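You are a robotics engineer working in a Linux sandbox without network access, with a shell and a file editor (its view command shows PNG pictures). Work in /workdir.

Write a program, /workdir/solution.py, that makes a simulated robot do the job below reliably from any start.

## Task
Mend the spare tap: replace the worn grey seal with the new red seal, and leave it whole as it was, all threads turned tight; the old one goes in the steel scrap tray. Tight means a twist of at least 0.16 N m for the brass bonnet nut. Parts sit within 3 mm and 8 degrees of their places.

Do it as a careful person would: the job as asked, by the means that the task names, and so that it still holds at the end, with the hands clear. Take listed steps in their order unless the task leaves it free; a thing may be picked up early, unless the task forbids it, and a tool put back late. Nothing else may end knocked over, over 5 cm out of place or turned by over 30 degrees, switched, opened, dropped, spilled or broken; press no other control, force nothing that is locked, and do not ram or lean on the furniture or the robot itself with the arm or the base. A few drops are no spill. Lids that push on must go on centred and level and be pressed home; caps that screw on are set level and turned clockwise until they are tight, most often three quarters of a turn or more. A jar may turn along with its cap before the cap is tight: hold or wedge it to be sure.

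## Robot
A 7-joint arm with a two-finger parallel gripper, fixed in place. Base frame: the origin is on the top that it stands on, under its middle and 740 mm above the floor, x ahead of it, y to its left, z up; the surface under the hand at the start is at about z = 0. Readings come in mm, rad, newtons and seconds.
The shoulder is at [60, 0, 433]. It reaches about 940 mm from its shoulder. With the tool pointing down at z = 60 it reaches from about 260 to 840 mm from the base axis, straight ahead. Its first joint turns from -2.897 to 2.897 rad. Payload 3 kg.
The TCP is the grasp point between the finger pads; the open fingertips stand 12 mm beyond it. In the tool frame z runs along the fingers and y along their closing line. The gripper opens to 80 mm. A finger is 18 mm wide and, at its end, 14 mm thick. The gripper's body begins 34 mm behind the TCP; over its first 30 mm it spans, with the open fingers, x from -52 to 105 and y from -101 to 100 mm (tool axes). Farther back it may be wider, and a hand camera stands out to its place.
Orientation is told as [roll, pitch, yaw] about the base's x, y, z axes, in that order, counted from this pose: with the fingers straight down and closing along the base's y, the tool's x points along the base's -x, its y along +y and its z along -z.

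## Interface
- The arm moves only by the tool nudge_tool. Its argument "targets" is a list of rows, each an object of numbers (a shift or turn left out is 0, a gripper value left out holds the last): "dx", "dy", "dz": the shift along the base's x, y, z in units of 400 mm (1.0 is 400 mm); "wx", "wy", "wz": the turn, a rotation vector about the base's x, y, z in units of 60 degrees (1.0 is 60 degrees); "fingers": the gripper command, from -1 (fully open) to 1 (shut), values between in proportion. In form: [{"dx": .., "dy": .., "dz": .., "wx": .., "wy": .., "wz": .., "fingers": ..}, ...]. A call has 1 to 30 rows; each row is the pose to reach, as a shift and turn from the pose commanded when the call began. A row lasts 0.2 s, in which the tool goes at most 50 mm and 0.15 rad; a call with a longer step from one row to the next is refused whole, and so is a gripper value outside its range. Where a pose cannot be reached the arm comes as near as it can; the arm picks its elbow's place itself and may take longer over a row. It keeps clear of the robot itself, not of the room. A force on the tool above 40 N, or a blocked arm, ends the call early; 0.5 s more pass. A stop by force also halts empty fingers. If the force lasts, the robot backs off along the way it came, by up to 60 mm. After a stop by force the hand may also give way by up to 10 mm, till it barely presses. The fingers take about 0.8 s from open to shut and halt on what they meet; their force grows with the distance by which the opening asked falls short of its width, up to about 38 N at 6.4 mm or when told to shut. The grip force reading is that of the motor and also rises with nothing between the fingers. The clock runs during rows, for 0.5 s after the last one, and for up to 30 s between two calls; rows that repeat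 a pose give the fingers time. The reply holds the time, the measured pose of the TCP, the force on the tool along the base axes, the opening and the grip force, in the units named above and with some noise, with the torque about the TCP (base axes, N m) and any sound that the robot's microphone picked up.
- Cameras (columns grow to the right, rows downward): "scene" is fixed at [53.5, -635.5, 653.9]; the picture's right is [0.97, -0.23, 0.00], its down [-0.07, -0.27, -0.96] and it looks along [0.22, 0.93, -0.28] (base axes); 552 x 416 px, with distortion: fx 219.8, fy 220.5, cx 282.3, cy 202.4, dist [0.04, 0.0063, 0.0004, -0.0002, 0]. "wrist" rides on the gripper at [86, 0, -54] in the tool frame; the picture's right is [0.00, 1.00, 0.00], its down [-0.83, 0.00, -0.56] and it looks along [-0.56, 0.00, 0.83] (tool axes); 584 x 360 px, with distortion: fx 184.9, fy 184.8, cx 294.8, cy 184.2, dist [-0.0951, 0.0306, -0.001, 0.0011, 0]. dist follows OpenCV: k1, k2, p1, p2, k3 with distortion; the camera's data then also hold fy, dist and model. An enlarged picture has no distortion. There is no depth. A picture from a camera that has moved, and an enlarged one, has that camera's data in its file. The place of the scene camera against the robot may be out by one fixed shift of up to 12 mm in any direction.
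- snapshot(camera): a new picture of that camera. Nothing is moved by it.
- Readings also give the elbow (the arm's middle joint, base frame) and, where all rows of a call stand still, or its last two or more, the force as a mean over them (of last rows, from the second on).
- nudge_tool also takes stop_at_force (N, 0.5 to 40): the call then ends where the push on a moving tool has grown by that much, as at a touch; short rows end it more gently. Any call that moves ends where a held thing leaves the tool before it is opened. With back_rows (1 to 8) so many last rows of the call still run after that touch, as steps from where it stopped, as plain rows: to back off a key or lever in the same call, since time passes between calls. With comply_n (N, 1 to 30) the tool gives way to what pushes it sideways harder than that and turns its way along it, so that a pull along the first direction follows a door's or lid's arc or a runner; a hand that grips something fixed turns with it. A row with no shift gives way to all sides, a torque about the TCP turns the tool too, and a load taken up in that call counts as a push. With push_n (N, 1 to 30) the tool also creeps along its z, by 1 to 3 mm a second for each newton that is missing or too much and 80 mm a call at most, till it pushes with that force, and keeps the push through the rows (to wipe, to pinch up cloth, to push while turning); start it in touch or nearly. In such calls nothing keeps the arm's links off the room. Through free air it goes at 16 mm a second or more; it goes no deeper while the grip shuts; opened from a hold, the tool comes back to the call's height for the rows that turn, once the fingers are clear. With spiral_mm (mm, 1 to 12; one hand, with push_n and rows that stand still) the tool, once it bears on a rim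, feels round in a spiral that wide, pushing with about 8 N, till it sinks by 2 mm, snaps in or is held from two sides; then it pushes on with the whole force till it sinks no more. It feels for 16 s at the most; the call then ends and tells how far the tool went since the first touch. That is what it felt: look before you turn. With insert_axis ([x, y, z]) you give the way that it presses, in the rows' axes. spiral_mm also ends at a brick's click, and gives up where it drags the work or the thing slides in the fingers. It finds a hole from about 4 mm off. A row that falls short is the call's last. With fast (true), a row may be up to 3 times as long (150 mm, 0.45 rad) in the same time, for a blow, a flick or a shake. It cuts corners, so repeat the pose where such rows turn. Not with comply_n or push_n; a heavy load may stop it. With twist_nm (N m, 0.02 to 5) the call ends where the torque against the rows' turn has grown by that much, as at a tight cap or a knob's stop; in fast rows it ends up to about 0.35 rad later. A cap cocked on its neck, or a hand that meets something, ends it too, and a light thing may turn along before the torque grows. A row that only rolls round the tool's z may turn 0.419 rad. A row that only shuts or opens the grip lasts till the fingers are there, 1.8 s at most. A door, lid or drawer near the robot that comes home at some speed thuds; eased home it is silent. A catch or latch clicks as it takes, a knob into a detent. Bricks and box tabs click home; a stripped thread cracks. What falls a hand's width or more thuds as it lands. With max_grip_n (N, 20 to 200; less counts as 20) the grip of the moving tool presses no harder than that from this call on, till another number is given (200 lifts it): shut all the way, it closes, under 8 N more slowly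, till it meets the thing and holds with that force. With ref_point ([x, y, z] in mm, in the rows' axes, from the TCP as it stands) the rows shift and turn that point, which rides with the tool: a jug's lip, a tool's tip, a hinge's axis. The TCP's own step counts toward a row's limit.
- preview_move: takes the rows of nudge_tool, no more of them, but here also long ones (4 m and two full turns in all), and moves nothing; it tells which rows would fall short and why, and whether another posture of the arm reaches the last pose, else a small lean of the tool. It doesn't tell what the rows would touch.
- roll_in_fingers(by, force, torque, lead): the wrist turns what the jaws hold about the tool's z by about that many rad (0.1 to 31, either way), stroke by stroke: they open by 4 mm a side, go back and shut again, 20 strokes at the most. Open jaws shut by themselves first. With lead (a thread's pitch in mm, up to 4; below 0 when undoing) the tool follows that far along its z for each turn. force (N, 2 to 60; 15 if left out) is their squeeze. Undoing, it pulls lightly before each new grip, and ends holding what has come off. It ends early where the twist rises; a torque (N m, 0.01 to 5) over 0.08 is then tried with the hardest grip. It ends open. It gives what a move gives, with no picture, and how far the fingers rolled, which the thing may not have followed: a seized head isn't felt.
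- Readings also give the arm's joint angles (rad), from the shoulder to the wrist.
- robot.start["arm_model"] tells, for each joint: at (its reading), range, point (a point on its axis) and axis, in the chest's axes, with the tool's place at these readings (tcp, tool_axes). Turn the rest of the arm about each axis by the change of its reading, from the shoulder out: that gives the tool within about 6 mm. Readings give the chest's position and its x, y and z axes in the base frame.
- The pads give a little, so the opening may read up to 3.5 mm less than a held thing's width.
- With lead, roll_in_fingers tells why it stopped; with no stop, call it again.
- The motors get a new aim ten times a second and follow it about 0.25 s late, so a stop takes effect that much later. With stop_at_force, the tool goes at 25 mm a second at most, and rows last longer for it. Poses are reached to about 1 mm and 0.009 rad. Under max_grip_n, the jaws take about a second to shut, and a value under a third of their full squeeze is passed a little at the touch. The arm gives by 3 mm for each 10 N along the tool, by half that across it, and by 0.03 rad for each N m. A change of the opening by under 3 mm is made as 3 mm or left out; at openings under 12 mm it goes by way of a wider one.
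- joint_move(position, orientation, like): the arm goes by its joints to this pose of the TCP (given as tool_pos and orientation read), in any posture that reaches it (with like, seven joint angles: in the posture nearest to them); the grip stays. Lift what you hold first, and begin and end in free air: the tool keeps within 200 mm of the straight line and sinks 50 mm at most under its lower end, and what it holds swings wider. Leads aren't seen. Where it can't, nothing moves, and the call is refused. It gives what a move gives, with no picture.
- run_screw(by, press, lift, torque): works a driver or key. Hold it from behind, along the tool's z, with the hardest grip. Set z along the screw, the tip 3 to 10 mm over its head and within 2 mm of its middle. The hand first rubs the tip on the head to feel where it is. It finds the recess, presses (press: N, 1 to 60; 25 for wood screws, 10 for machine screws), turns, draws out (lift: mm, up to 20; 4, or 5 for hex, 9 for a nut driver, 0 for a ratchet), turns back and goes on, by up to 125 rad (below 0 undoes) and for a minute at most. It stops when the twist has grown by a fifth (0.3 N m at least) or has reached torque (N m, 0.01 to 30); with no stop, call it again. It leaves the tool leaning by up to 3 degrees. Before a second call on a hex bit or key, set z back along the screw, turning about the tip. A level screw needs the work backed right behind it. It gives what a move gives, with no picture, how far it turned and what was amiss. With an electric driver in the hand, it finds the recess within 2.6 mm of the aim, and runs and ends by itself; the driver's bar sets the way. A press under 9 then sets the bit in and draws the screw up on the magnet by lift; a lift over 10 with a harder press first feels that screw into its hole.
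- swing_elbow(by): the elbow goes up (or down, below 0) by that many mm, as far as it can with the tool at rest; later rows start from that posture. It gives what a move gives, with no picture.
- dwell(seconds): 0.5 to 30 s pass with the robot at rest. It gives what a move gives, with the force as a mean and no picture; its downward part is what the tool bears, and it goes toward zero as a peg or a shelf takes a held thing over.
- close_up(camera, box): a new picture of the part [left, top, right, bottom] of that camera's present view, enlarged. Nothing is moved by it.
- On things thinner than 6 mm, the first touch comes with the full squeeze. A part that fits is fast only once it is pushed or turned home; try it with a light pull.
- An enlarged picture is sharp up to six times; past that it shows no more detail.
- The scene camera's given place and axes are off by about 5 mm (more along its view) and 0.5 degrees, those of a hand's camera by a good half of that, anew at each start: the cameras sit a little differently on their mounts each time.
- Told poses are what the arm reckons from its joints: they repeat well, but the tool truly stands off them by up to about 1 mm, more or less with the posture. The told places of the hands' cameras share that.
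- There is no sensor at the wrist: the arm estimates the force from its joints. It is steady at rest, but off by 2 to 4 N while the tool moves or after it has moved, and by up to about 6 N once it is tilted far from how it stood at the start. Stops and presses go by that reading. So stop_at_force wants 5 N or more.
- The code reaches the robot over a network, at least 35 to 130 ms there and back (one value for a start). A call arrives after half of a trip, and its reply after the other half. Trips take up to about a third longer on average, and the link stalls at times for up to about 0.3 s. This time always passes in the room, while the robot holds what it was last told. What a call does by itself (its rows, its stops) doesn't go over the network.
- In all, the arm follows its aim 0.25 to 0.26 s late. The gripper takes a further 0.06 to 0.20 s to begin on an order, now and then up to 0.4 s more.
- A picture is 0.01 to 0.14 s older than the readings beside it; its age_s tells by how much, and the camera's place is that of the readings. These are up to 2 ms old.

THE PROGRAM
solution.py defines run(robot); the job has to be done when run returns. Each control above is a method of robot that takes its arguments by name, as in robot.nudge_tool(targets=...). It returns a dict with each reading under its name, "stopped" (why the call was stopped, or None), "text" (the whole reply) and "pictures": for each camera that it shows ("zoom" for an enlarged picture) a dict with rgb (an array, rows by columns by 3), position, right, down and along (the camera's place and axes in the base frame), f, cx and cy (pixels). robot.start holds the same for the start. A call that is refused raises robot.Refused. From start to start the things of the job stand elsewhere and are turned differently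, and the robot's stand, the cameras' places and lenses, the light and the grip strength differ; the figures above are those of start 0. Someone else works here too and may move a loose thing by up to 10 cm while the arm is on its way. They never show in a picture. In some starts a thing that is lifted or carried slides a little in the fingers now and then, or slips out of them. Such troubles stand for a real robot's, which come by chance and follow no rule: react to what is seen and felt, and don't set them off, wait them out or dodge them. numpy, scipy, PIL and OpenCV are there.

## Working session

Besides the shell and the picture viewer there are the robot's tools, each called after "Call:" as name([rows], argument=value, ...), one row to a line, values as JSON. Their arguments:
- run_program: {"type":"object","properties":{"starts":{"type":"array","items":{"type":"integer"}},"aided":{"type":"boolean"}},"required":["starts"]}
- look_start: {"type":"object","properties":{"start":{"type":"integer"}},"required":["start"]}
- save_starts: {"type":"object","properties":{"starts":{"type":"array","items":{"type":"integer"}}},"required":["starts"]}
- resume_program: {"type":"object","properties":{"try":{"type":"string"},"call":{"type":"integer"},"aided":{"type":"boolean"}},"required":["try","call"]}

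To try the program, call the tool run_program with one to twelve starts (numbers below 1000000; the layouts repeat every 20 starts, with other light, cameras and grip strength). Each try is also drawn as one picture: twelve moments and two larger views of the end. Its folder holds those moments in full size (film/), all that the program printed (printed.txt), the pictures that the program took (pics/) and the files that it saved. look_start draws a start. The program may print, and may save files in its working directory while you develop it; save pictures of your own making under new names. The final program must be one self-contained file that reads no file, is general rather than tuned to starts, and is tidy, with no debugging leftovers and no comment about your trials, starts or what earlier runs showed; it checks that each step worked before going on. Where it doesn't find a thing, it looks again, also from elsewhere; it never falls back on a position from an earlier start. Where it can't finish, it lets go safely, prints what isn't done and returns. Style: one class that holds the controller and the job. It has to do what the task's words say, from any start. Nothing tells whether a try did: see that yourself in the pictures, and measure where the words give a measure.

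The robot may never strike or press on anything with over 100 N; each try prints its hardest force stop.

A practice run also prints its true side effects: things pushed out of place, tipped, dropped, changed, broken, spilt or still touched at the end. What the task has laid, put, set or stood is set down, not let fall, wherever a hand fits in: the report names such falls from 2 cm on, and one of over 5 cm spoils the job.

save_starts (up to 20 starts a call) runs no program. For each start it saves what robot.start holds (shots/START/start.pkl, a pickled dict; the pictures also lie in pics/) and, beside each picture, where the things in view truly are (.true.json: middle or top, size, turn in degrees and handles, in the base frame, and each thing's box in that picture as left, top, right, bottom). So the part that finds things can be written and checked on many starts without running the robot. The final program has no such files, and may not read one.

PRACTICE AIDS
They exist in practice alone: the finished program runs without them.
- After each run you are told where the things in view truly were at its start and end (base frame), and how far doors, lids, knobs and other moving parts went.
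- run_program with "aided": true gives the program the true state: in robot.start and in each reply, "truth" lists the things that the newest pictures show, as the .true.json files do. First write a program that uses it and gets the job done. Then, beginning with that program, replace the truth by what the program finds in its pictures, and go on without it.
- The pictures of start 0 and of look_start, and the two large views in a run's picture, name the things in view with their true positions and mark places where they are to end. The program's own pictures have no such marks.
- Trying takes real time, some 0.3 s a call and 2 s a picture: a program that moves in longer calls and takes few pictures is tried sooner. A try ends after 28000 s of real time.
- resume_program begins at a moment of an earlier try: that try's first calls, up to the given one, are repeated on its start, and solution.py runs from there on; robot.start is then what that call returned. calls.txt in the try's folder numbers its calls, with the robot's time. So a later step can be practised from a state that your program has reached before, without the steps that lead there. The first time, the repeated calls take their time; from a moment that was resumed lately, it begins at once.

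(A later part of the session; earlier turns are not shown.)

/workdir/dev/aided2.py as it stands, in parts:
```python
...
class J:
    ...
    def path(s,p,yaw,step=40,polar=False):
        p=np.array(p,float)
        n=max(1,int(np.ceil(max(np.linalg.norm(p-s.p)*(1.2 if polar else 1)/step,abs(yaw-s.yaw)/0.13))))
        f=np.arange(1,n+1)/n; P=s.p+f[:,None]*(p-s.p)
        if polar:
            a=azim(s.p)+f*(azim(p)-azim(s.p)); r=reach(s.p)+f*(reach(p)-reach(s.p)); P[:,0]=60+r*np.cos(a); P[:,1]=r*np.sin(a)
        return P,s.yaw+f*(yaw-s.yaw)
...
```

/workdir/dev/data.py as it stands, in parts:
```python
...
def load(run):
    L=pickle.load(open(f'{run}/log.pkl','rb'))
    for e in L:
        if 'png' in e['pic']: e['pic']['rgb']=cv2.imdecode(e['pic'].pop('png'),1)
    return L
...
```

```bash
cd /workdir && cat dev/debug.py dev/data.py; cat runs/018_start102/trace.txt | head -150
```

```text
# ============================ development harness ============================
import sys, io, pickle, traceback, time as _time
TN = {"handle": "black tap handle", "shroud": "black shroud", "nut": "brass bonnet nut", "cartridge": "blue tap cartridge", "old seal": "worn grey seal", "new seal": "new red seal"}
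def _r(x, n=1): return np.round(np.asarray(x, float), n).tolist()
class Logged(TapRepair):
    def __init__(s, robot):
        s.truth = {}; s.log = []; s.now = None; s.mount_error = np.zeros(6); s.events = []
        class Spy:
            def __getattr__(_, k):
                f = getattr(robot, k)
                if k not in ('snapshot', 'close_up'): return f
                def g(**a): r = f(**a); s.note(r); return r
                return g
        s.note(robot.start)
        super().__init__(Spy())
    def stack(s):
        f = sys._getframe(2); o = []
        while f:
            n = f.f_code.co_name
            if n not in ('run', 'attempt', 'moved', 'nudge', 'read', '<genexpr>', '<module>', 'view', 'close_up', 'close_up_of', '<listcomp>', '<lambda>') and hasattr(TapRepair, n) and (not o or o[-1] != n): o.append(n)
            f = f.f_back
        return '/'.join(o[::-1])
    def note(s, reply):
        if reply.get('truth') is not None and reply.get('pictures'):
            s.now = reply['truth']
            for t in reply['truth']: s.truth[t['name']] = t
        return reply
    def moved(s, reply, goal):
        r = reply
        extra = [l[:150] for l in r['text'].split('\n') if l.split(':')[0] not in ('time', 'tool_pos', 'orientation', 'wrist_force', 'torque', 'width', 'grip_force', 'joint angles', 'elbow', 'chest position', 'chest axes', "joints allow a turn about the tool's z of", 'mean force')]
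        q = r['joint angles']
        print(f"{r['time']:.0f}", s.stack(), r['tool_pos'], 'F', r['wrist_force'], 'w', r['width'], r['grip_force'], 'q', _r([q[2], q[4], q[6]], 2), *extra)
        super().moved(reply, goal)
    def view(s, picture, on_wrist=True):
        v = super().view(picture, on_wrist)
        q = {k: x for k, x in picture.items() if k != 'rgb'}; q['png'] = cv2.imencode('.png', picture['rgb'])[1]
        s.log.append(dict(tag=s.stack(), name=getattr(s, 'cur', None), pic=q, hand=s.hand.copy(), width=s.reply['width'], truth=s.now, q=s.reply['joint angles'], wrist=on_wrist,
                          state=dict(tap=getattr(s, 'tap', None), tray=getattr(s, 'tray', None), leaflet=getattr(s, 'leaflet', None), places={k: p.copy() for k, p in getattr(s, 'places', {}).items()}, held=getattr(s, 'held', None), grip=getattr(s, 'grip', None), mount_error=s.mount_error, heading=getattr(s, 'heading', None))))
        return v
    def true_pose(s, name, fresh=False):
        t = next((t for t in s.now or [] if t['name'] == TN[name]), None) if fresh else s.truth.get(TN[name])
        if t is None: return None, None
        yaw = np.radians(t['yaw'] + 90); c = np.array(t['centre'], float) - frame(yaw=yaw)[:3, :3] @ [{'handle': 31, 'cartridge': -2.3}.get(name, 0), 0, PARTS[name].height / 2]
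        if name == 'handle' and t['tilt'] < 20: c[2] += 31 * np.sin(np.radians(t['tilt']))
        return frame(c, yaw), t
    def report(s, what, name, pose, match):
        T, t = s.true_pose(name, True); D = inv(s.hand) @ pose
        m = f"   {what} {name} match {match:.2f} at {_r(pose[:3, 3])} rel {_r(D[:3, 3])} rot {_r(np.degrees(Rotation.from_matrix(D[:3, :3]).as_euler('ZYX')[:2]))}"
        if T is not None: m += f" | err {_r(D[:3, 3] - (inv(s.hand) @ T)[:3, 3])} yaw {np.degrees(wrap(yaw_of(pose) - yaw_of(T))):.1f} truetilt {t['tilt']}"
        print(m); s.log[-1].setdefault('fits', []).append((name, pose, match))
    def fit(s, view, name, pose, freedom, *a, **k):
        p, m = super().fit(view, name, pose, freedom, *a, **k)
        if not a and not k: s.report('fit', name, p, m)
        return p, m
    def calibrate(s, sightings):
        super().calibrate(sightings); T, t = s.true_pose('shroud')
        print('   cal', _r(s.mount_error, 2), 'tap', _r(s.tap[:2, 3]), round(np.degrees(yaw_of(s.tap)), 1), len(sightings), *([] if T is None else ['err', _r((inv(T) @ s.tap)[:2, 3]), round(np.degrees(wrap(yaw_of(s.tap) - yaw_of(T))), 1)]))
    def attempt(s, step, name):
        s.cur = name; print('=====', step.__name__, name); return super().attempt(step, name)
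    def recover(s, name):
        print('EVENT', f"{s.reply['time']:.0f}", s.stack(), name, repr(sys.exc_info()[1])[12:60], 'hand', _r(s.hand[:3, 3], 0), 'w', s.reply['width'], '<-', traceback.extract_tb(sys.exc_info()[2])[1:][-6:] and '/'.join(f.name for f in traceback.extract_tb(sys.exc_info()[2])[1:] if f.name not in ('moved', 'nudge')))
        return super().recover(name)
class Aided(Logged):
    def find_tap(s):
        s.snapshot('scene')
        return np.array(s.truth['black shroud']['centre'][:2]) + np.random.default_rng(int(s.hand[0, 3])).uniform(-4, 4, 2)
    def map_table(s, views):
        L = s.truth.get('leaflet')
        s.leaflet = frame([*L['centre'][:2], 0], np.radians(L['yaw'])) @ frame([0, -96.5, 0]) if L else frame([0, 3000, 0])
        if L and apply(inv(s.leaflet), s.tap[:3, 3])[1] > 96: s.leaflet = s.leaflet @ frame([0, 193, 0], np.pi)
        t = s.truth['scrap']; s.tray = frame([*t['top'][:2], 0], np.radians(t['yaw']))
        s.places['new seal'] = s.true_pose('new seal')[0]; s.places['new seal'][2, 3] = 0
    def table_margin(s, spot): return 200 if spot[0] > 0 else 0
    def find_tray(s):
        s.snapshot(); t = s.truth['scrap']; new = frame([*t['top'][:2], 0], np.radians(t['yaw']))
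        if norm(new - s.tray) > 5: print('EVENT tray moved', _r(s.tray[:2, 3]), _r(new[:2, 3]), _r(s.hand[:3, 3]))
        s.tray = new
    def find_part(s, name):
        s.snapshot(); s.snapshot('scene'); old = s.places.pop(name)
        s.travel(s.upright([*old[:2, 3], 260], yaw_of(s.aim))); s.snapshot()
        T, t = s.true_pose(name); print('EVENT found', name, t['centre'], 'yaw', t['yaw'], 'tilt', t['tilt'], 'was', _r(old[:3, 3], 0), round(np.degrees(yaw_of(old))) - 90)
        if 12 < t['tilt'] < (168 if 'seal' in name else 181):
            s.travel(s.upright([*t['centre'][:2], 200], yaw_of(s.aim))); s.snapshot(); raise RuntimeError('tilted')
        s.places[name] = T
def run(robot):
    out = sys.stdout; sys.stdout = buf = io.StringIO(); t0 = _time.process_time()
    j = (Aided if AIDED else Logged)(robot)
    try: j.run()
    except Exception: print('CRASH', traceback.format_exc()[-700:])
    finally:
        try: j.snapshot()
        except Exception: pass
        sys.stdout = out; text = buf.getvalue(); open('trace.txt', 'w').write(text); pickle.dump(j.log, open('log.pkl', 'wb'))
        for l in text.split('\n'):
            if l.startswith(('EVENT', 'Stopped', 'The tap')): print(l[:170].split('Not done')[0])
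        if 'CRASH' in text: print(text[text.index('CRASH'):])
        print('cpu', round(_time.process_time() - t0))
import pickle,numpy as np,cv2,glob,os
def load(run):
    L=pickle.load(open(f'{run}/log.pkl','rb'))
    for e in L:
        if 'png' in e['pic']: e['pic']['rgb']=cv2.imdecode(e['pic'].pop('png'),1)
    return L
def montage(ims,cols=3,scale=1,out='/workdir/pics/g.png',labels=None,gamma=None):
    o=[]
    for i,im in enumerate(ims):
        im=np.asarray(im)
        if im.dtype!=np.uint8: im=np.clip(im,0,255).astype(np.uint8)
        if im.ndim==2: im=np.dstack([im]*3)
        im=im[...,::-1].copy()
        if gamma: im=np.clip(255*(im/255.)**gamma,0,255).astype(np.uint8)
        if scale!=1: im=cv2.resize(im,None,fx=scale,fy=scale,interpolation=cv2.INTER_AREA if scale<1 else cv2.INTER_CUBIC)
        if labels: cv2.putText(im,str(labels[i]),(3,13),0,0.45,(0,255,255),1)
        o.append(im)
    h=max(i.shape[0] for i in o); w=max(i.shape[1] for i in o)
    o=[cv2.copyMakeBorder(i,0,h-i.shape[0],0,w-i.shape[1],0) for i in o]
    while len(o)%cols: o.append(o[0]*0)
    cv2.imwrite(out,np.vstack([np.hstack(o[k:k+cols]) for k in range(0,len(o),cols)]))
if __name__=='__main__':
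    import sys,re
    pat=sys.argv[1]; cols=int(sys.argv[2]); sc=float(sys.argv[3]); ims=[];lab=[]
    for r in sys.argv[4:]:
        for e in load(r):
            if re.fullmatch(pat,e['tag']): ims.append(e['pic']['rgb']); lab.append(r.split('start')[-1]+' '+e['tag'])
    montage(ims,cols,sc,labels=lab)
2 survey/travel/jump [389.6, -212.8, 352.1] F [0.0, -1.6, 0.0] w 80.0 0.1 q [-0.01, -0.01, 0.64]
4 survey/travel/jump [296.3, -268.5, 352.2] F [0.2, 0.6, 0.5] w 80.0 0.1 q [-0.0, 0.0, 1.56]
5 survey/travel/go/slide [296.6, -268.3, 349.8] F [-0.2, 0.8, 0.7] w 80.0 0.2 q [-0.0, 0.0, 1.56]
8 survey/jump [296.7, -268.5, 349.8] F [-1.2, 0.7, 0.3] w 80.0 0.1 q [-0.02, -0.01, 0.02]
11 survey/jump [296.3, -268.7, 350.4] F [0.2, 0.7, 1.2] w 80.0 0.0 q [0.01, 0.0, -1.59]
14 survey/jump [296.0, -268.3, 349.9] F [-0.9, -0.8, 1.4] w 80.0 0.1 q [-0.06, -0.04, -3.11]
15 survey/jump [296.3, -268.5, 255.2] F [-0.4, -0.1, 0.8] w 80.0 0.1 q [-0.1, -0.04, -3.11]
18 survey/jump [296.6, -268.8, 204.6] F [1.0, 0.3, 1.3] w 80.0 0.0 q [0.02, -0.0, -1.58]
21 survey/jump [296.2, -269.0, 254.8] F [-0.7, -0.7, 0.1] w 80.0 0.1 q [-0.02, -0.01, 0.02]
24 survey/jump [296.4, -268.5, 204.8] F [-1.3, 1.3, -0.4] w 80.0 0.0 q [0.12, 0.01, 1.56]
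   cal [3.51, -1.33, -6.91, 0.18, 0.1, 0.24] tap [293.0, -274.1] -24.6 8 err [-0.0, -2.3] 0.4
===== take_off handle
25 take_off/pick/reach_for/travel/go/slide [296.5, -268.5, 212.8] F [-1.4, 0.5, 1.0] w 80.0 0.1 q [0.12, 0.02, 1.55]
28 take_off/pick/reach_for/travel/jump [292.9, -274.0, 212.6] F [0.1, -1.4, 0.2] w 80.0 0.2 q [-0.05, 0.0, -0.44]
30 take_off/pick/reach_for/travel/go/slide [292.9, -274.0, 212.5] F [0.2, -1.4, 0.2] w 58.0 0.1 q [-0.05, 0.0, -0.44]
   fit handle match 0.82 at [295.2, -274.8, 151.4] rel [2.2, 0.1, -61.1] rot [-0.2, 0.2] | err [2.4, -2.1, -1.7] yaw 0.2 truetilt 4
30 take_off/pick/reach_for/travel/jump [292.9, -274.0, 212.6] F [0.1, -1.4, 0.2] w 58.0 0.1 q [-0.05, 0.0, -0.44]
31 take_off/pick/reach_for/travel/go/slide [293.1, -273.8, 211.5] F [-1.1, 0.4, 0.9] w 58.0 0.1 q [-0.05, 0.0, -0.44]
34 take_off/pick/reach_for/slide [293.1, -274.1, 165.3] F [-0.1, -0.8, 1.3] w 58.0 0.0 q [-0.04, 0.05, -0.48]
35 take_off/pick/close_on/fingers [293.1, -273.7, 165.2] F [1.7, 1.1, 0.3] w 35.2 43.2 q [-0.04, 0.05, -0.48]
38 take_off/pick/slide [293.3, -274.2, 185.0] F [0.9, -0.3, 1.7] w 35.2 43.0 q [-0.06, 0.02, -0.46]
38 take_off/pick/go/slide [293.1, -274.1, 192.9] F [1.0, -0.1, -0.8] w 35.2 43.5 q [-0.06, 0.02, -0.45]
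   fit handle match 0.75 at [293.6, -276.3, 180.3] rel [1.4, -1.8, -12.6] rot [-0.2, 3.2] | err [1.7, -1.9, 0.1] yaw 0.2 truetilt 4
41 take_off/park/travel/jump [207.5, -397.3, 192.4] F [-1.0, 0.7, -0.4] w 35.2 43.0 q [-0.04, 0.02, -1.39]
42 take_off/park/travel/go/slide [207.6, -397.8, 25.4] F [0.5, -1.5, 0.0] w 35.2 43.4 q [0.09, 0.1, -1.52]
   fit handle match 0.97 at [208.0, -399.6, 13.5] rel [-0.6, -1.9, -11.8] rot [-0.0, 4.0] | err [0.3, -1.3, -0.0] yaw -0.1 truetilt 1
44 take_off/park/lower/slide [210.1, -397.3, 14.4] F [1.3, 1.0, 1.6] w 35.2 43.6 q [0.11, 0.09, -1.53]
46 take_off/park/lower/slide [209.9, -397.7, 13.0] F [0.2, 1.5, 0.4] w 35.2 42.9 q [0.11, 0.09, -1.52] stopped in row 7: the force on the tool changed by as much as was asked; the commanded pose now lies on the row's line, as far along as the tool got
47 take_off/park/release/fingers [209.6, -397.3, 13.0] F [0.8, -1.3, 0.5] w 58.2 0.0 q [0.11, 0.09, -1.53]
49 take_off/park/release/go/slide [210.3, -399.0, 61.3] F [0.4, 0.5, 1.0] w 58.2 0.0 q [0.0, 0.1, -1.46]
   fit handle match 1.00 at [210.5, -399.1, -1.0] rel [-0.0, 0.0, -62.3] rot [0.7, 0.2] | err [0.6, -2.8, -1.0] yaw 0.6 truetilt 0
===== take_off shroud
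50 take_off/pick/reach_for/travel/go/slide [209.8, -398.6, 212.0] F [0.6, 0.3, 0.0] w 58.2 0.1 q [-0.08, 0.03, -1.4]
52 take_off/pick/reach_for/travel/jump [293.3, -273.6, 211.6] F [-0.7, -1.7, 0.2] w 58.2 0.1 q [0.05, -0.0, -0.43]
54 take_off/pick/reach_for/travel/go/slide [293.2, -273.7, 211.7] F [0.0, -2.4, 0.6] w 75.1 0.0 q [0.05, -0.0, -0.44]
   fit shroud match 1.00 at [293.8, -274.4, 66.1] rel [0.8, 0.4, -145.6] rot [-0.2, 0.0] | err [0.8, -2.2, -1.5] yaw 0.4 truetilt 0
54 take_off/pick/reach_for/travel/jump [293.2, -273.7, 211.7] F [0.0, -2.5, 0.7] w 75.1 0.0 q [0.05, -0.0, -0.44]
55 take_off/pick/reach_for/travel/go/slide [293.2, -273.8, 210.7] F [-0.9, -1.0, 2.2] w 75.1 0.2 q [0.05, -0.0, -0.43]
59 take_off/pick/reach_for/slide [293.3, -273.8, 136.3] F [-0.7, -1.5, 1.1] w 75.1 0.1 q [-0.02, 0.0, -0.44]
60 take_off/pick/close_on/fingers [294.0, -272.3, 136.4] F [1.7, 4.9, 4.1] w 52.9 43.0 q [-0.01, 0.01, -0.44]
63 take_off/pick/slide [293.3, -273.8, 155.9] F [1.0, 2.9, -0.5] w 52.9 43.5 q [-0.01, 0.01, -0.44] heard: pop
65 take_off/pick/go/slide [293.2, -274.0, 249.1] F [-1.0, -1.1, -0.1] w 53.2 43.5 q [-0.03, -0.02, -0.42]
   fit shroud match 0.79 at [293.8, -276.0, 178.1] rel [1.6, -1.6, -71.0] rot [-0.2, -0.5] | err [1.6, -1.5, -1.4] yaw 1.0 truetilt 0
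67 take_off/park/travel/jump [314.1, -355.0, 249.2] F [0.8, 0.8, 1.0] w 53.2 42.8 q [-0.13, 0.0, -0.97]
68 take_off/park/travel/jump [324.3, -440.5, 248.9] F [-0.1, -0.8, -0.2] w 53.2 42.9 q [-0.01, 0.01, -1.5]
70 take_off/park/travel/go/slide [324.3, -440.2, 85.0] F [-0.2, 0.5, 0.4] w 53.2 42.8 q [-0.0, 0.02, -1.52]
   fit shroud match 0.99 at [325.1, -441.5, 13.8] rel [-0.2, -1.4, -71.2] rot [-0.2, -0.5] | err [0.2, -1.9, -1.7] yaw 0.9 truetilt 0
72 take_off/park/lower/slide [325.8, -439.6, 73.3] F [0.8, 0.1, -0.7] w 53.2 42.6 q [-0.0, 0.02, -1.52]
75 take_off/park/lower/slide [325.7, -439.8, 69.4] F [-0.8, 0.4, 1.8] w 53.2 43.3 q [-0.0, 0.02, -1.52] stopped in row 12: the force on the tool changed by as much as was asked; the commanded pose now lies on the row's line, as far along as the tool got
76 take_off/park/release/fingers [325.6, -439.7, 69.3] F [-0.7, 0.0, 1.1] w 75.1 0.0 q [-0.0, 0.02, -1.52]
77 take_off/park/release/go/slide [326.6, -440.3, 116.8] F [-0.9, 0.5, -1.3] w 75.1 0.1 q [-0.02, 0.01, -1.5]
   fit shroud match 0.95 at [325.8, -441.3, -1.4] rel [-0.6, -0.1, -118.2] rot [-0.0, -0.3] | err [0.1, -1.5, -0.9] yaw 0.9 truetilt 0
===== take_off nut
78 take_off/pick/reach_for/travel/go/slide [326.6, -440.0, 203.7] F [-1.2, 1.0, -0.1] w 75.1 0.1 q [-0.02, 0.0, -1.5]
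80 take_off/pick/reach_for/travel/jump [315.8, -355.1, 203.1] F [0.8, 1.9, 0.9] w 75.1 0.0 q [-0.07, 0.03, -0.99]
81 take_off/pick/reach_for/travel/jump [293.3, -274.1, 203.0] F [0.5, 0.1, -0.2] w 75.1 0.1 q [-0.08, -0.01, -0.42]
82 take_off/pick/reach_for/travel/go/slide [293.3, -274.0, 202.9] F [0.6, 0.1, -0.2] w 66.1 0.1 q [-0.08, -0.01, -0.43]
   fit nut match 0.75 at [292.7, -273.8, 80.5] rel [-0.7, 0.1, -122.4] rot [-0.0, 0.0] | err [-0.5, -2.2, 1.7] yaw 0.4 truetilt 0
83 take_off/pick/reach_for/travel/go/slide [293.2, -274.0, 204.5] F [-0.7, 1.2, 0.7] w 66.1 0.1 q [-0.08, -0.01, -0.42]
84 take_off/pick/reach_for/travel/jump [293.2, -274.0, 204.5] F [-0.7, 1.2, 0.8] w 66.1 0.1 q [-0.08, -0.01, -0.42]
87 take_off/pick/reach_for/slide [293.0, -273.8, 136.1] F [0.5, 2.0, 3.2] w 66.1 0.1 q [-0.03, 0.08, -0.49]
121 take_off/pick/unscrew/roll [293.3, -272.0, 137.6] F [1.4, -1.5, 0.5] w 67.8 0.1 q [0.45, -0.84, -2.96] fingers rolled: -6.283 strokes: 4
126 take_off/pick/unscrew/turn_back/slide [293.5, -273.5, 137.7] F [-1.6, -0.2, 0.5] w 67.8 0.0 q [0.05, -0.15, -1.01]
128 take_off/pick/unscrew/turn_back/slide [293.0, -273.7, 137.6] F [-2.6, 0.5, 1.0] w 67.8 0.0 q [-0.04, 0.09, -0.5]
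129 take_off/pick/unscrew/turn_back/go/slide [293.0, -273.7, 137.6] F [-2.4, 0.1, 1.0] w 67.8 0.1 q [-0.04, 0.09, -0.5]
154 take_off/pick/unscrew/roll [293.3, -272.1, 139.8] F [-1.2, 0.4, 1.9] w 67.8 0.0 q [0.46, -0.82, -2.98] fingers rolled: -6.283 strokes: 3
160 take_off/pick/unscrew/turn_back/slide [293.2, -273.5, 139.5] F [-1.2, -1.2, 0.5] w 67.8 0.0 q [0.04, -0.14, -1.02]
162 take_off/pick/unscrew/turn_back/slide [293.1, -273.6, 139.5] F [-0.6, 1.5, 0.0] w 67.8 0.0 q [-0.04, 0.11, -0.51]
162 take_off/pick/unscrew/turn_back/go/slide [293.1, -273.6, 139.5] F [-0.5, 1.4, 0.0] w 67.8 0.1 q [-0.04, 0.11, -0.51]
188 take_off/pick/unscrew/roll [293.9, -271.7, 142.3] F [0.3, -0.1, 0.7] w 67.8 0.0 q [0.47, -0.77, -3.01] fingers rolled: -6.283 strokes: 3
194 take_off/pick/unscrew/turn_back/slide [293.3, -273.3, 141.6] F [1.0, -0.4, 1.2] w 67.8 0.0 q [0.04, -0.12, -1.03]
196 take_off/pick/unscrew/turn_back/slide [292.6, -273.9, 142.1] F [0.1, -0.3, 1.3] w 67.8 0.0 q [-0.04, 0.12, -0.52]
197 take_off/pick/unscrew/turn_back/go/slide [292.6, -274.4, 142.1] F [0.8, -0.2, 1.4] w 67.8 0.1 q [-0.04, 0.12, -0.53]
206 take_off/pick/unscrew/roll [293.6, -272.2, 147.6] F [0.2, -1.6, -2.9] w 44.5 25.0 q [0.62, -0.86, -3.48] fingers rolled: -3.665 strokes: 2 stopped: it has come off its thread and is still held
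207 take_off/pick/unscrew/close_on/fingers [293.4, -272.2, 147.6] F [0.5, 0.6, -2.9] w 44.5 43.2 q [0.62, -0.86, -3.48]
208 take_off/pick/unscrew/rise/go/slide [293.5, -272.1, 152.9] F [1.0, 0.0, -1.7] w 44.5 42.9 q [0.7, -0.84, -3.49]
214 take_off/pick/unscrew/turn_back/slide [293.5, -273.1, 153.9] F [1.3, -0.8, -1.9] w 44.5 42.6 q [0.25, -0.32, -1.39]
216 take_off/pick/unscrew/turn_back/slide [293.1, -274.0, 152.9] F [-0.2, 2.1, -0.6] w 44.5 42.3 q [0.04, -0.03, -0.42]
217 take_off/pick/unscrew/turn_back/go/slide [293.0, -273.9, 153.3] F [-0.2, 2.0, -0.8] w 44.5 42.7 q [0.04, -0.03, -0.42]
220 take_off/pick/slide [293.0, -273.4, 172.8] F [-0.9, 1.8, -2.4] w 44.5 43.0 q [0.06, -0.01, -0.43]
222 take_off/pick/go/slide [293.0, -273.6, 234.8] F [0.9, 1.0, -1.3] w 44.5 43.2 q [0.06, 0.03, -0.46]
   fit nut match 0.87 at [293.2, -275.5, 177.8] rel [0.9, -1.9, -57.0] rot [-0.0, -0.8] | err [0.8, -1.3, -0.1] yaw -2.5 truetilt 1
222 take_off/park/travel/go/slide [293.1, -273.8, 242.7] F [0.6, 1.2, -1.9] w 44.5 42.9 q [0.06, 0.03, -0.46]
224 take_off/park/travel/jump [278.7, -392.4, 242.4] F [-0.8, -0.1, -0.5] w 44.5 42.8 q [-0.08, 0.01, -0.79]
226 take_off/park/travel/jump [225.1, -512.1, 242.8] F [0.4, 0.6, 0.3] w 44.5 43.2 q [-0.03, 0.01, -1.14]
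228 take_off/park/travel/go/slide [224.5, -512.5, 71.3] F [-1.0, 1.9, -1.1] w 44.5 42.4 q [-0.02, 0.04, -1.16]
   fit nut match 0.84 at [224.3, -514.4, 14.3] rel [-0.0, -1.9, -57.0] rot [-0.0, 0.8] | err [0.4, -1.3, 0.4] yaw -2.6 truetilt 0
230 take_off/park/lower/slide [226.1, -513.1, 59.4] F [-0.6, -0.1, 0.3] w 44.5 42.8 q [-0.02, 0.04, -1.16]
233 take_off/park/lower/slide [226.0, -513.2, 57.2] F [1.4, -0.2, -1.0] w 44.5 42.9 q [-0.02, 0.04, -1.16] stopped in row 10: the force on the tool changed by as much as was asked; the commanded pose now lies on the row's line, as far along as the tool got
234 take_off/park/release/fingers [225.9, -513.2, 57.3] F [1.3, -0.3, 0.7] w 65.5 0.0 q [-0.02, 0.04, -1.16]
235 take_off/park/release/go/slide [225.1, -514.4, 98.3] F [1.9, 1.0, 0.9] w 65.5 0.0 q [-0.02, 0.04, -1.16]
   fit nut match 0.86 at [225.2, -515.3, 0.5] rel [0.2, -0.9, -97.8] rot [0.0, 0.0] | err [-0.5, -2.4, 0.6] yaw -2.6 truetilt 0
===== take_off cartridge
236 take_off/pick/reach_for/travel/go/slide [225.8, -514.5, 202.7] F [-1.3, 0.9, 0.3] w 65.5 0.0 q [-0.04, 0.03, -1.14]
238 take_off/pick/reach_for/travel/jump [278.9, -393.0, 202.4] F [-1.2, -0.6, 1.1] w 65.5 0.1 q [-0.03, 0.01, -0.79]
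239 take_off/pick/reach_for/travel/jump [293.4, -274.2, 202.9] F [1.6, -1.0, 0.8] w 65.5 0.1 q [0.02, -0.0, -0.43]
240 take_off/pick/reach_for/travel/go/slide [293.4, -274.2, 202.8] F [1.7, -1.0, 1.0] w 49.6 0.0 q [0.02, -0.0, -0.44]
   fit cartridge match 0.97 at [292.6, -274.2, 102.1] rel [-0.4, -0.3, -100.7] rot [-1.2, -0.2] | err [-0.8, -1.7, 0.8] yaw -0.8 truetilt 0
241 take_off/pick/reach_for/travel/go/slide [293.1, -274.0, 203.9] F [1.7, -1.4, 1.5] w 49.6 0.2 q [0.02, -0.0, -0.44]
242 take_off/pick/reach_for/travel/jump [293.1, -274.0, 203.9] F [1.6, -1.5, 1.4] w 49.6 0.0 q [0.02, -0.0, -0.44]
245 take_off/pick/reach_for/slide [293.1, -273.7, 136.1] F [1.1, 0.6, 0.8] w 49.6 0.2 q [0.0, -0.02, -0.42]
247 take_off/pick/close_on/fingers [293.5, -272.8, 136.5] F [1.5, 3.4, 3.1] w 26.6 43.0 q [0.01, -0.02, -0.42]
249 take_off/pick/slide [292.9, -274.2, 156.4] F [1.0, -0.6, 1.7] w 26.6 42.5 q [0.01, -0.02, -0.43]
250 take_off/pick/go/slide [293.0, -274.3, 157.3] F [0.6, -0.4, 2.9] w 26.6 43.3 q [0.01, -0.02, -0.43]
   fit cartridge match 0.87 at [292.3, -276.5, 121.9] rel [0.4, -2.3, -35.4] rot [-2.6, 4.7] | err [-0.1, -1.7, -0.3] yaw -2.1 truetilt 0
251 take_off/park/travel/go/slide [292.6, -274.2, 165.1] F [1.2, 0.9, 0.1] w 26.6 43.1 q [0.01, -0.01, -0.43]
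253 take_off/park/travel/jump [227.3, -373.6, 164.9] F [0.2, -0.9, 0.5] w 26.6 42.8 q [-0.05, 0.04, -0.74]
254 take_off/park/travel/jump [121.6, -454.3, 165.0] F [0.2, 1.7, 2.1] w 26.6 42.9 q [-0.05, 0.04, -1.03]
256 take_off/park/travel/go/slide [121.5, -453.8, 49.4] F [0.0, 0.8, 1.1] w 26.6 42.6 q [0.11, 0.13, -1.17]
   fit cartridge match 0.85 at [126.4, -457.8, 12.2] rel [3.1, -1.7, -37.5] rot [-2.1, 1.8] | err [5.4, -1.6, -2.5] yaw -1.1 truetilt 5
258 take_off/park/lower/slide [120.0, -454.7, 39.8] F [1.2, 0.2, 0.5] w 26.6 43.2 q [0.04, 0.13, -1.14]
260 take_off/park/lower/slide [120.3, -455.8, 35.6] F [-1.9, 0.2, 0.9] w 26.6 43.0 q [0.04, 0.13, -1.14] stopped in row 10: the force on the tool changed by as much as was asked; the commanded pose now lies on the row's line, as far along as the tool got
262 take_off/park/release/fingers [120.4, -455.8, 35.6] F [-1.9, 0.1, 1.0] w 49.6 0.1 q [0.04, 0.13, -1.14]
263 take_off/park/release/go/slide [123.9, -458.3, 99.5] F [-1.7, 1.5, 1.3] w 49.6 0.1 q [-0.04, 0.11, -1.08]
   fit cartridge match 0.92 at [120.9, -457.9, 1.1] rel [-2.6, -0.9, -98.4] rot [-0.8, -0.1] | err [-0.2, -2.2, 0.8] yaw -0.2 truetilt 0
===== scrap old seal
264 scrap/pick/reach_for/travel/go/slide [124.2, -457.7, 137.1] F [0.3, -0.7, 0.3] w 49.6 0.1 q [-0.06, 0.09, -1.07]
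265 scrap/pick/reach_for/travel/go/slide [124.1, -459.7, 137.3] F [1.8, 1.3, 1.3] w 49.6 0.0 q [-0.07, 0.09, -1.07]
267 scrap/pick/reach_for/travel/jump [227.8, -375.7, 137.1] F [-2.1, 1.2, 1.8] w 49.6 0.0 q [-0.01, 0.01, -0.73]
268 scrap/pick/reach_for/travel/jump [292.4, -274.5, 137.2] F [-0.7, 0.0, -0.2] w 49.6 0.0 q [-0.02, 0.02, -0.45]
270 scrap/pick/reach_for/travel/go/slide [292.7, -274.5, 137.0] F [-0.2, -0.8, -0.2] w 35.5 0.1 q [-0.02, 0.02, -0.45]
   fit old seal match 0.88 at [292.8, -273.8, 92.9] rel [-0.1, 0.8, -44.1] rot [-0.1, -0.1] | err [-0.3, -2.1, 0.4] yaw 0.4 truetilt 0
271 scrap/pick/reach_for/travel/jump [293.4, -273.7, 138.0] F [-1.3, -1.5, 0.2] w 35.5 0.0 q [-0.02, 0.02, -0.45]
274 scrap/pick/reach_for/lower/slide [293.1, -273.8, 106.9] F [-0.5, -1.8, 2.5] w 35.5 0.1 q [-0.0, 0.02, -0.45]
276 scrap/pick/reach_for/lower/slide [293.0, -273.9, 104.5] F [-0.9, 1.0, 1.6] w 35.5 0.0 q [-0.0, 0.02, -0.45] stopped in row 7: the force on the tool changed by as much as was asked; the commanded pose now lies on the row's line, as far along as the tool got
277 scrap/pick/reach_for/slide [293.2, -273.6, 105.5] F [-0.9, 1.1, 0.3] w 35.5 0.1 q [-0.0, 0.02, -0.45]
278 scrap/pick/close_on/fingers [293.5, -272.6, 105.4] F [1.3, 5.9, 2.5] w 27.0 43.0 q [0.02, 0.02, -0.46]
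280 scrap/pick/slide [292.8, -274.4, 125.7] F [-0.9, 0.8, 1.3] w 27.0 43.3 q [0.02, 0.02, -0.46]
281 scrap/pick/go/slide [292.9, -274.2, 135.2] F [0.8, -0.3, -0.7] w 27.0 43.0 q [0.02, 0.02, -0.46]
   fit old seal match 0.83 at [292.2, -275.7, 122.1] rel [-0.0, -1.7, -13.0] rot [-0.2, 0.9] | err [-0.0, -1.9, 0.7] yaw 0.3 truetilt 0
283 scrap/travel/jump [186.3, -192.2, 135.6] F [0.2, -0.8, 1.9] w 27.0 42.7 q [0.02, -0.01, -0.75]
284 scrap/travel/go/slide [186.0, -191.9, 61.2] F [-0.2, -0.3, 1.2] w 27.0 43.2 q [-0.01, -0.03, -0.74]
   fit old seal match 0.89 at [184.1, -192.4, 48.7] rel [-0.9, -1.8, -12.5] rot [-0.2, 1.0] | err [-0.5, -1.6, 0.3] yaw 0.6 truetilt 5
288 scrap/lower/slide [186.1, -192.1, 19.4] F [-1.3, -1.7, 2.1] w 27.0 43.1 q [0.02, 0.04, -0.79]
290 scrap/lower/slide [185.9, -191.8, 17.8] F [-1.0, 0.1, 2.4] w 27.0 42.5 q [0.02, 0.04, -0.79] stopped in row 5: the force on the tool changed by as much as was asked; the commanded pose now lies on the row's line, as far along as the tool got
290 scrap/rise/go/slide [186.0, -192.1, 19.5] F [-2.1, 0.0, 0.9] w 27.0 42.9 q [0.02, 0.04, -0.79]
292 scrap/release/fingers [186.0, -192.0, 19.4] F [-2.1, 0.0, 1.0] w 36.0 0.1 q [0.02, 0.04, -0.79]
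293 scrap/release/go/slide [183.9, -193.9, 52.1] F [-0.2, -0.6, -1.7] w 36.0 0.0 q [0.02, 0.03, -0.79]
   fit old seal match 0.96 at [184.8, -193.3, 4.7] rel [2.4, -0.7, -47.3] rot [-0.2, -2.0] | err [0.3, -2.3, 0.3] yaw 0.5 truetilt 0
===== put_on new seal
294 put_on/pick/reach_for/travel/go/slide [184.6, -193.3, 83.9] F [1.5, 1.8, -0.3] w 36.0 0.1 q [0.01, 0.02, -0.78]
296 put_on/pick/reach_for/travel/jump [96.0, -299.2, 83.5] F [0.3, 0.4, 2.9] w 36.0 0.1 q [-0.0, -0.03, -1.71]
297 put_on/pick/reach_for/travel/go/slide [95.9, -299.0, 45.1] F [0.6, -0.1, 1.7] w 36.0 0.2 q [-0.02, -0.04, -1.7]
   fit new seal match 0.99 at [95.2, -301.0, 0.2] rel [-1.3, -1.8, -44.9] rot [104.4, 0.1] | err [-1.3, -1.7, -0.3] yaw 0.0 truetilt 0
298 put_on/pick/reach_for/travel/jump [94.8, -301.0, 45.4] F [0.6, 0.4, 0.7] w 36.0 0.1 q [-0.02, -0.04, -1.7]
301 put_on/pick/reach_for/lower/slide [95.3, -301.2, 15.4] F [-0.1, 0.0, 1.6] w 36.0 0.0 q [-0.02, -0.04, -1.69]
303 put_on/pick/reach_for/lower/slide [95.2, -300.7, 12.4] F [-1.9, 1.0, 0.7] w 36.0 0.0 q [-0.02, -0.04, -1.69] stopped in row 6: the force on the tool changed by as much as was asked; the commanded pose now lies on the row's line, as far along as the tool got
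304 put_on/pick/reach_for/slide [95.1, -300.7, 13.3] F [-1.3, 0.5, 1.1] w 36.0 0.1 q [-0.02, -0.04, -1.69]
305 put_on/pick/close_on/fingers [95.1, -301.0, 13.5] F [-0.1, 1.4, 1.7] w 28.9 0.0 q [-0.03, -0.04, -1.69]
306 put_on/pick/close_on/fingers [95.1, -301.0, 13.4] F [0.1, 1.2, 1.8] w 25.6 6.2 q [-0.03, -0.03, -1.69] stopped in row 1: the held thing left the tool; the commanded pose is now the measured one
```

```bash
cd /workdir && cat > /tmp/a.py <<'E'
import sys; sys.path.insert(0,'dev')
from data import *
import pickle
for run in ['runs/018_start101','runs/018_start102']:
    L=[e for e in load(run) if e['wrist']]
    A=np.vstack([np.c_[e['hand'][:3,:3],np.eye(3)] for e in L]); b=np.concatenate([np.array(e['pic']['position'])-e['hand'][:3,3] for e in L])
    x=np.linalg.lstsq(A,b,rcond=None)[0]; r=(A@x-b).reshape(-1,3)
    print(x.round(2), r.std(0).round(2), abs(r).max(0).round(2))
for n in range(20):
    s=pickle.load(open(f'shots/{n}/start.pkl','rb')); p=s['pictures']['wrist']
    from scipy.spatial.transform import Rotation as R
    M=R.from_euler('xyz',s['orientation']).as_matrix()
    print(n,(M.T@(np.array(p['position'])-s['tool_pos'])).round(1),(M.T@np.array(p['along'])).round(3),(M.T@np.array(p['right'])).round(3),round(p['f'],1),p['rgb'].shape, s['pictures']['scene']['rgb'].shape)
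E
python3 /tmp/a.py; tail -40 runs/018_start102/trace.txt
```

```text
[-8.624e+01  1.000e-02  5.075e+01 -4.700e-01 -1.330e+00  3.450e+00] [0.2  0.13 0.21] [0.37 0.3  0.53]
[-8.622e+01  1.000e-02  5.116e+01 -7.000e-02 -1.790e+00  3.180e+00] [0.16 0.16 0.15] [0.36 0.39 0.4 ]
0 [-87.3   1.4  54.4] [ 0.562 -0.    -0.827] [ 0.  1. -0.] 184.9 (360, 584, 3) (416, 552, 3)
1 [-85.5   0.6  54.3] [ 0.561 -0.    -0.828] [-0.001  1.    -0.001] 184.9 (360, 584, 3) (416, 552, 3)
2 [-85.2  -0.5  54.3] [ 0.562 -0.001 -0.827] [ 0.001  1.    -0.   ] 184.9 (360, 584, 3) (416, 552, 3)
3 [-86.8  -1.9  54. ] [ 0.562  0.001 -0.827] [0.    1.    0.001] 184.9 (360, 584, 3) (416, 552, 3)
4 [-85.3   0.6  54.1] [ 0.561  0.    -0.828] [-0.001  1.    -0.   ] 184.9 (360, 584, 3) (416, 552, 3)
5 [-86.9   1.6  54.4] [ 0.563 -0.001 -0.827] [ 0.     1.    -0.001] 184.9 (360, 584, 3) (416, 552, 3)
6 [-85.7   1.4  54.2] [ 0.561 -0.    -0.828] [0. 1. 0.] 184.9 (360, 584, 3) (416, 552, 3)
7 [-84.9   0.2  54.4] [ 0.561  0.    -0.828] [-0.001  1.    -0.   ] 184.9 (360, 584, 3) (416, 552, 3)
8 [-84.9   0.5  54.2] [ 0.562  0.    -0.827] [-0.  1.  0.] 184.9 (360, 584, 3) (416, 552, 3)
9 [-87.6   0.4  54.2] [ 0.563 -0.    -0.827] [-0.001  1.    -0.001] 184.9 (360, 584, 3) (416, 552, 3)
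10 [-85.1   1.5  54.4] [ 0.563 -0.001 -0.826] [0.002 1.    0.   ] 184.9 (360, 584, 3) (416, 552, 3)
11 [-86.9   1.2  54.2] [ 0.561  0.    -0.828] [-0.  1.  0.] 184.9 (360, 584, 3) (416, 552, 3)
12 [-86.7  -1.1  54.1] [ 0.563  0.002 -0.827] [-0.001  1.     0.002] 184.9 (360, 584, 3) (416, 552, 3)
13 [-85.1  -1.4  54.2] [ 0.562 -0.001 -0.827] [-0.     1.    -0.001] 184.9 (360, 584, 3) (416, 552, 3)
14 [-86.3   1.3  54.2] [ 0.562 -0.    -0.828] [-0.     1.    -0.001] 184.9 (360, 584, 3) (416, 552, 3)
15 [-85.1  -1.5  54.6] [ 0.562  0.001 -0.827] [-0.002  1.    -0.   ] 184.9 (360, 584, 3) (416, 552, 3)
16 [-87.4   0.8  54.2] [ 0.562  0.    -0.828] [-0.002  1.    -0.001] 184.9 (360, 584, 3) (416, 552, 3)
17 [-86.1  -1.4  53.9] [ 0.563  0.001 -0.827] [-0.     1.     0.001] 184.9 (360, 584, 3) (416, 552, 3)
18 [-85.6   1.   54.6] [ 0.56  -0.    -0.828] [0. 1. 0.] 184.9 (360, 584, 3) (416, 552, 3)
19 [-86.6  -0.9  53.9] [ 0.564 -0.    -0.826] [-0.001  1.    -0.001] 184.9 (360, 584, 3) (416, 552, 3)
292 scrap/release/fingers [186.0, -192.0, 19.4] F [-2.1, 0.0, 1.0] w 36.0 0.1 q [0.02, 0.04, -0.79]
293 scrap/release/go/slide [183.9, -193.9, 52.1] F [-0.2, -0.6, -1.7] w 36.0 0.0 q [0.02, 0.03, -0.79]
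   fit old seal match 0.96 at [184.8, -193.3, 4.7] rel [2.4, -0.7, -47.3] rot [-0.2, -2.0] | err [0.3, -2.3, 0.3] yaw 0.5 truetilt 0
===== put_on new seal
294 put_on/pick/reach_for/travel/go/slide [184.6, -193.3, 83.9] F [1.5, 1.8, -0.3] w 36.0 0.1 q [0.01, 0.02, -0.78]
296 put_on/pick/reach_for/travel/jump [96.0, -299.2, 83.5] F [0.3, 0.4, 2.9] w 36.0 0.1 q [-0.0, -0.03, -1.71]
297 put_on/pick/reach_for/travel/go/slide [95.9, -299.0, 45.1] F [0.6, -0.1, 1.7] w 36.0 0.2 q [-0.02, -0.04, -1.7]
   fit new seal match 0.99 at [95.2, -301.0, 0.2] rel [-1.3, -1.8, -44.9] rot [104.4, 0.1] | err [-1.3, -1.7, -0.3] yaw 0.0 truetilt 0
298 put_on/pick/reach_for/travel/jump [94.8, -301.0, 45.4] F [0.6, 0.4, 0.7] w 36.0 0.1 q [-0.02, -0.04, -1.7]
301 put_on/pick/reach_for/lower/slide [95.3, -301.2, 15.4] F [-0.1, 0.0, 1.6] w 36.0 0.0 q [-0.02, -0.04, -1.69]
303 put_on/pick/reach_for/lower/slide [95.2, -300.7, 12.4] F [-1.9, 1.0, 0.7] w 36.0 0.0 q [-0.02, -0.04, -1.69] stopped in row 6: the force on the tool changed by as much as was asked; the commanded pose now lies on the row's line, as far along as the tool got
304 put_on/pick/reach_for/slide [95.1, -300.7, 13.3] F [-1.3, 0.5, 1.1] w 36.0 0.1 q [-0.02, -0.04, -1.69]
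305 put_on/pick/close_on/fingers [95.1, -301.0, 13.5] F [-0.1, 1.4, 1.7] w 28.9 0.0 q [-0.03, -0.04, -1.69]
306 put_on/pick/close_on/fingers [95.1, -301.0, 13.4] F [0.1, 1.2, 1.8] w 25.6 6.2 q [-0.03, -0.03, -1.69] stopped in row 1: the held thing left the tool; the commanded pose is now the measured one
307 put_on/pick/rise/go/slide [95.3, -301.2, 27.6] F [0.3, -2.1, 0.8] w 25.6 6.2 q [-0.03, -0.04, -1.68]
   fit new seal match 0.97 at [101.8, -301.1, 10.2] rel [6.5, -1.6, -17.4] rot [104.4, 1.3] | err [5.6, -1.6, -4.3] yaw 1.0 truetilt 0
308 put_on/travel/go/slide [94.8, -300.7, 140.9] F [-0.3, -0.3, 1.1] w 25.6 6.1 q [0.0, -0.09, -1.66]
310 put_on/travel/jump [191.2, -301.3, 141.2] F [-1.1, 0.7, 0.4] w 25.6 6.2 q [-0.02, 0.0, -1.08]
311 put_on/travel/jump [289.4, -270.3, 140.7] F [-0.8, -0.4, 0.3] w 25.6 6.2 q [-0.03, 0.06, -0.48]
312 put_on/travel/go/slide [289.4, -270.2, 140.7] F [-0.4, 0.6, 0.7] w 25.6 5.7 q [-0.15, -0.04, -0.38]
   fit new seal match 0.97 at [295.0, -274.9, 122.6] rel [8.7, -1.8, -17.4] rot [104.3, 1.7] | err [6.6, -1.4, -4.3] yaw 0.7 truetilt 5
313 put_on/go/slide [288.3, -269.9, 141.8] F [0.6, 1.3, 0.4] w 25.6 6.1 q [-0.16, -0.05, -0.37]
315 put_on/lower/slide [287.5, -269.5, 128.8] F [1.8, 0.3, 0.9] w 25.6 6.3 q [-0.12, -0.07, -0.35]
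317 put_on/lower/slide [287.4, -269.5, 124.8] F [0.1, 1.4, 4.6] w 25.6 5.6 q [-0.12, -0.07, -0.35]
318 put_on/press_seal_home/release/fingers [287.4, -269.4, 123.6] F [0.1, -0.2, 1.2] w 36.6 0.0 q [-0.12, -0.07, -0.35]
319 put_on/press_seal_home/release/go/slide [292.6, -273.8, 150.1] F [-1.6, 1.3, 0.8] w 36.6 0.1 q [-0.03, 0.0, -0.44]
320 put_on/press_seal_home/release/go/slide [292.3, -273.9, 151.2] F [-0.9, -0.5, 0.2] w 36.6 0.1 q [-0.0, 0.03, -0.46]
321 put_on/press_seal_home/fingers [292.3, -273.9, 151.1] F [-0.9, -0.5, 0.2] w 15.6 0.0 q [-0.0, 0.03, -0.46]
323 put_on/press_seal_home/lower/slide [293.3, -274.5, 132.2] F [0.3, -0.8, 3.8] w 15.6 0.0 q [0.0, 0.04, -0.46]
325 put_on/press_seal_home/lower/slide [293.7, -274.6, 132.3] F [0.2, -1.8, 4.2] w 15.6 0.5 q [0.0, 0.04, -0.46] stopped in row 4: the force on the tool changed by as much as was asked; the commanded pose now lies on the row's line, as far along as the tool got
326 put_on/press_seal_home/press [293.8, -274.2, 131.8] F [-0.4, -0.5, 4.2] w 15.8 0.6 q [0.0, 0.04, -0.46] stops so far: 1, the hardest at 59 N stopped in row 3: the force on the tool passed its limit at 59 N (the readings are from after the stop); the commanded pose is now the measured one
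327 put_on/press_seal_home/press [295.0, -275.1, 131.8] F [1.0, -0.5, 6.2] w 15.8 0.1 q [0.0, 0.04, -0.46] stops so far: 2, the hardest at 83 N stopped in row 4: the force on the tool passed its limit at 83 N (the readings are from after the stop); the commanded pose is now the measured one
330 put_on/press_seal_home/press [296.1, -275.9, 130.0] F [1.3, 3.3, 28.7] w 15.8 0.6 q [0.01, 0.04, -0.47] stops so far: 2, the hardest at 83 N
333 put_on/press_seal_home/press [296.1, -275.9, 130.0] F [1.1, 3.3, 28.8] w 15.8 0.2 q [0.01, 0.04, -0.47] stops so far: 2, the hardest at 83 N
334 put_on/press_seal_home/go/slide [293.2, -274.3, 132.0] F [1.8, 1.3, 5.1] w 15.6 0.3 q [0.0, 0.04, -0.47] stops so far: 2, the hardest at 83 N
335 put_on/press_seal_home/go/slide [292.4, -273.8, 138.7] F [-0.4, 0.0, 2.3] w 15.6 0.0 q [0.0, 0.04, -0.46] stops so far: 2, the hardest at 83 N
335 put_on/travel/jump [292.5, -273.9, 138.7] F [-0.4, 0.0, 2.2] w 15.6 0.1 q [0.0, 0.04, -0.46] stops so far: 2, the hardest at 83 N
336 put_on/travel/go/slide [292.5, -273.6, 136.6] F [-0.6, -1.2, 3.1] w 15.6 0.1 q [0.0, 0.04, -0.46] stops so far: 2, the hardest at 83 N
   fit new seal match 0.80 at [281.5, -268.2, 110.1] rel [-12.3, 0.2, -26.5] rot [0.1, 0.1] | err [0.5, -2.2, 0.6] yaw -104.6 truetilt 9
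Stopped: the new seal is not home. Not done: put on the new seal, put on the cartridge, put on the nut, put on the shroud, put on the handle
```

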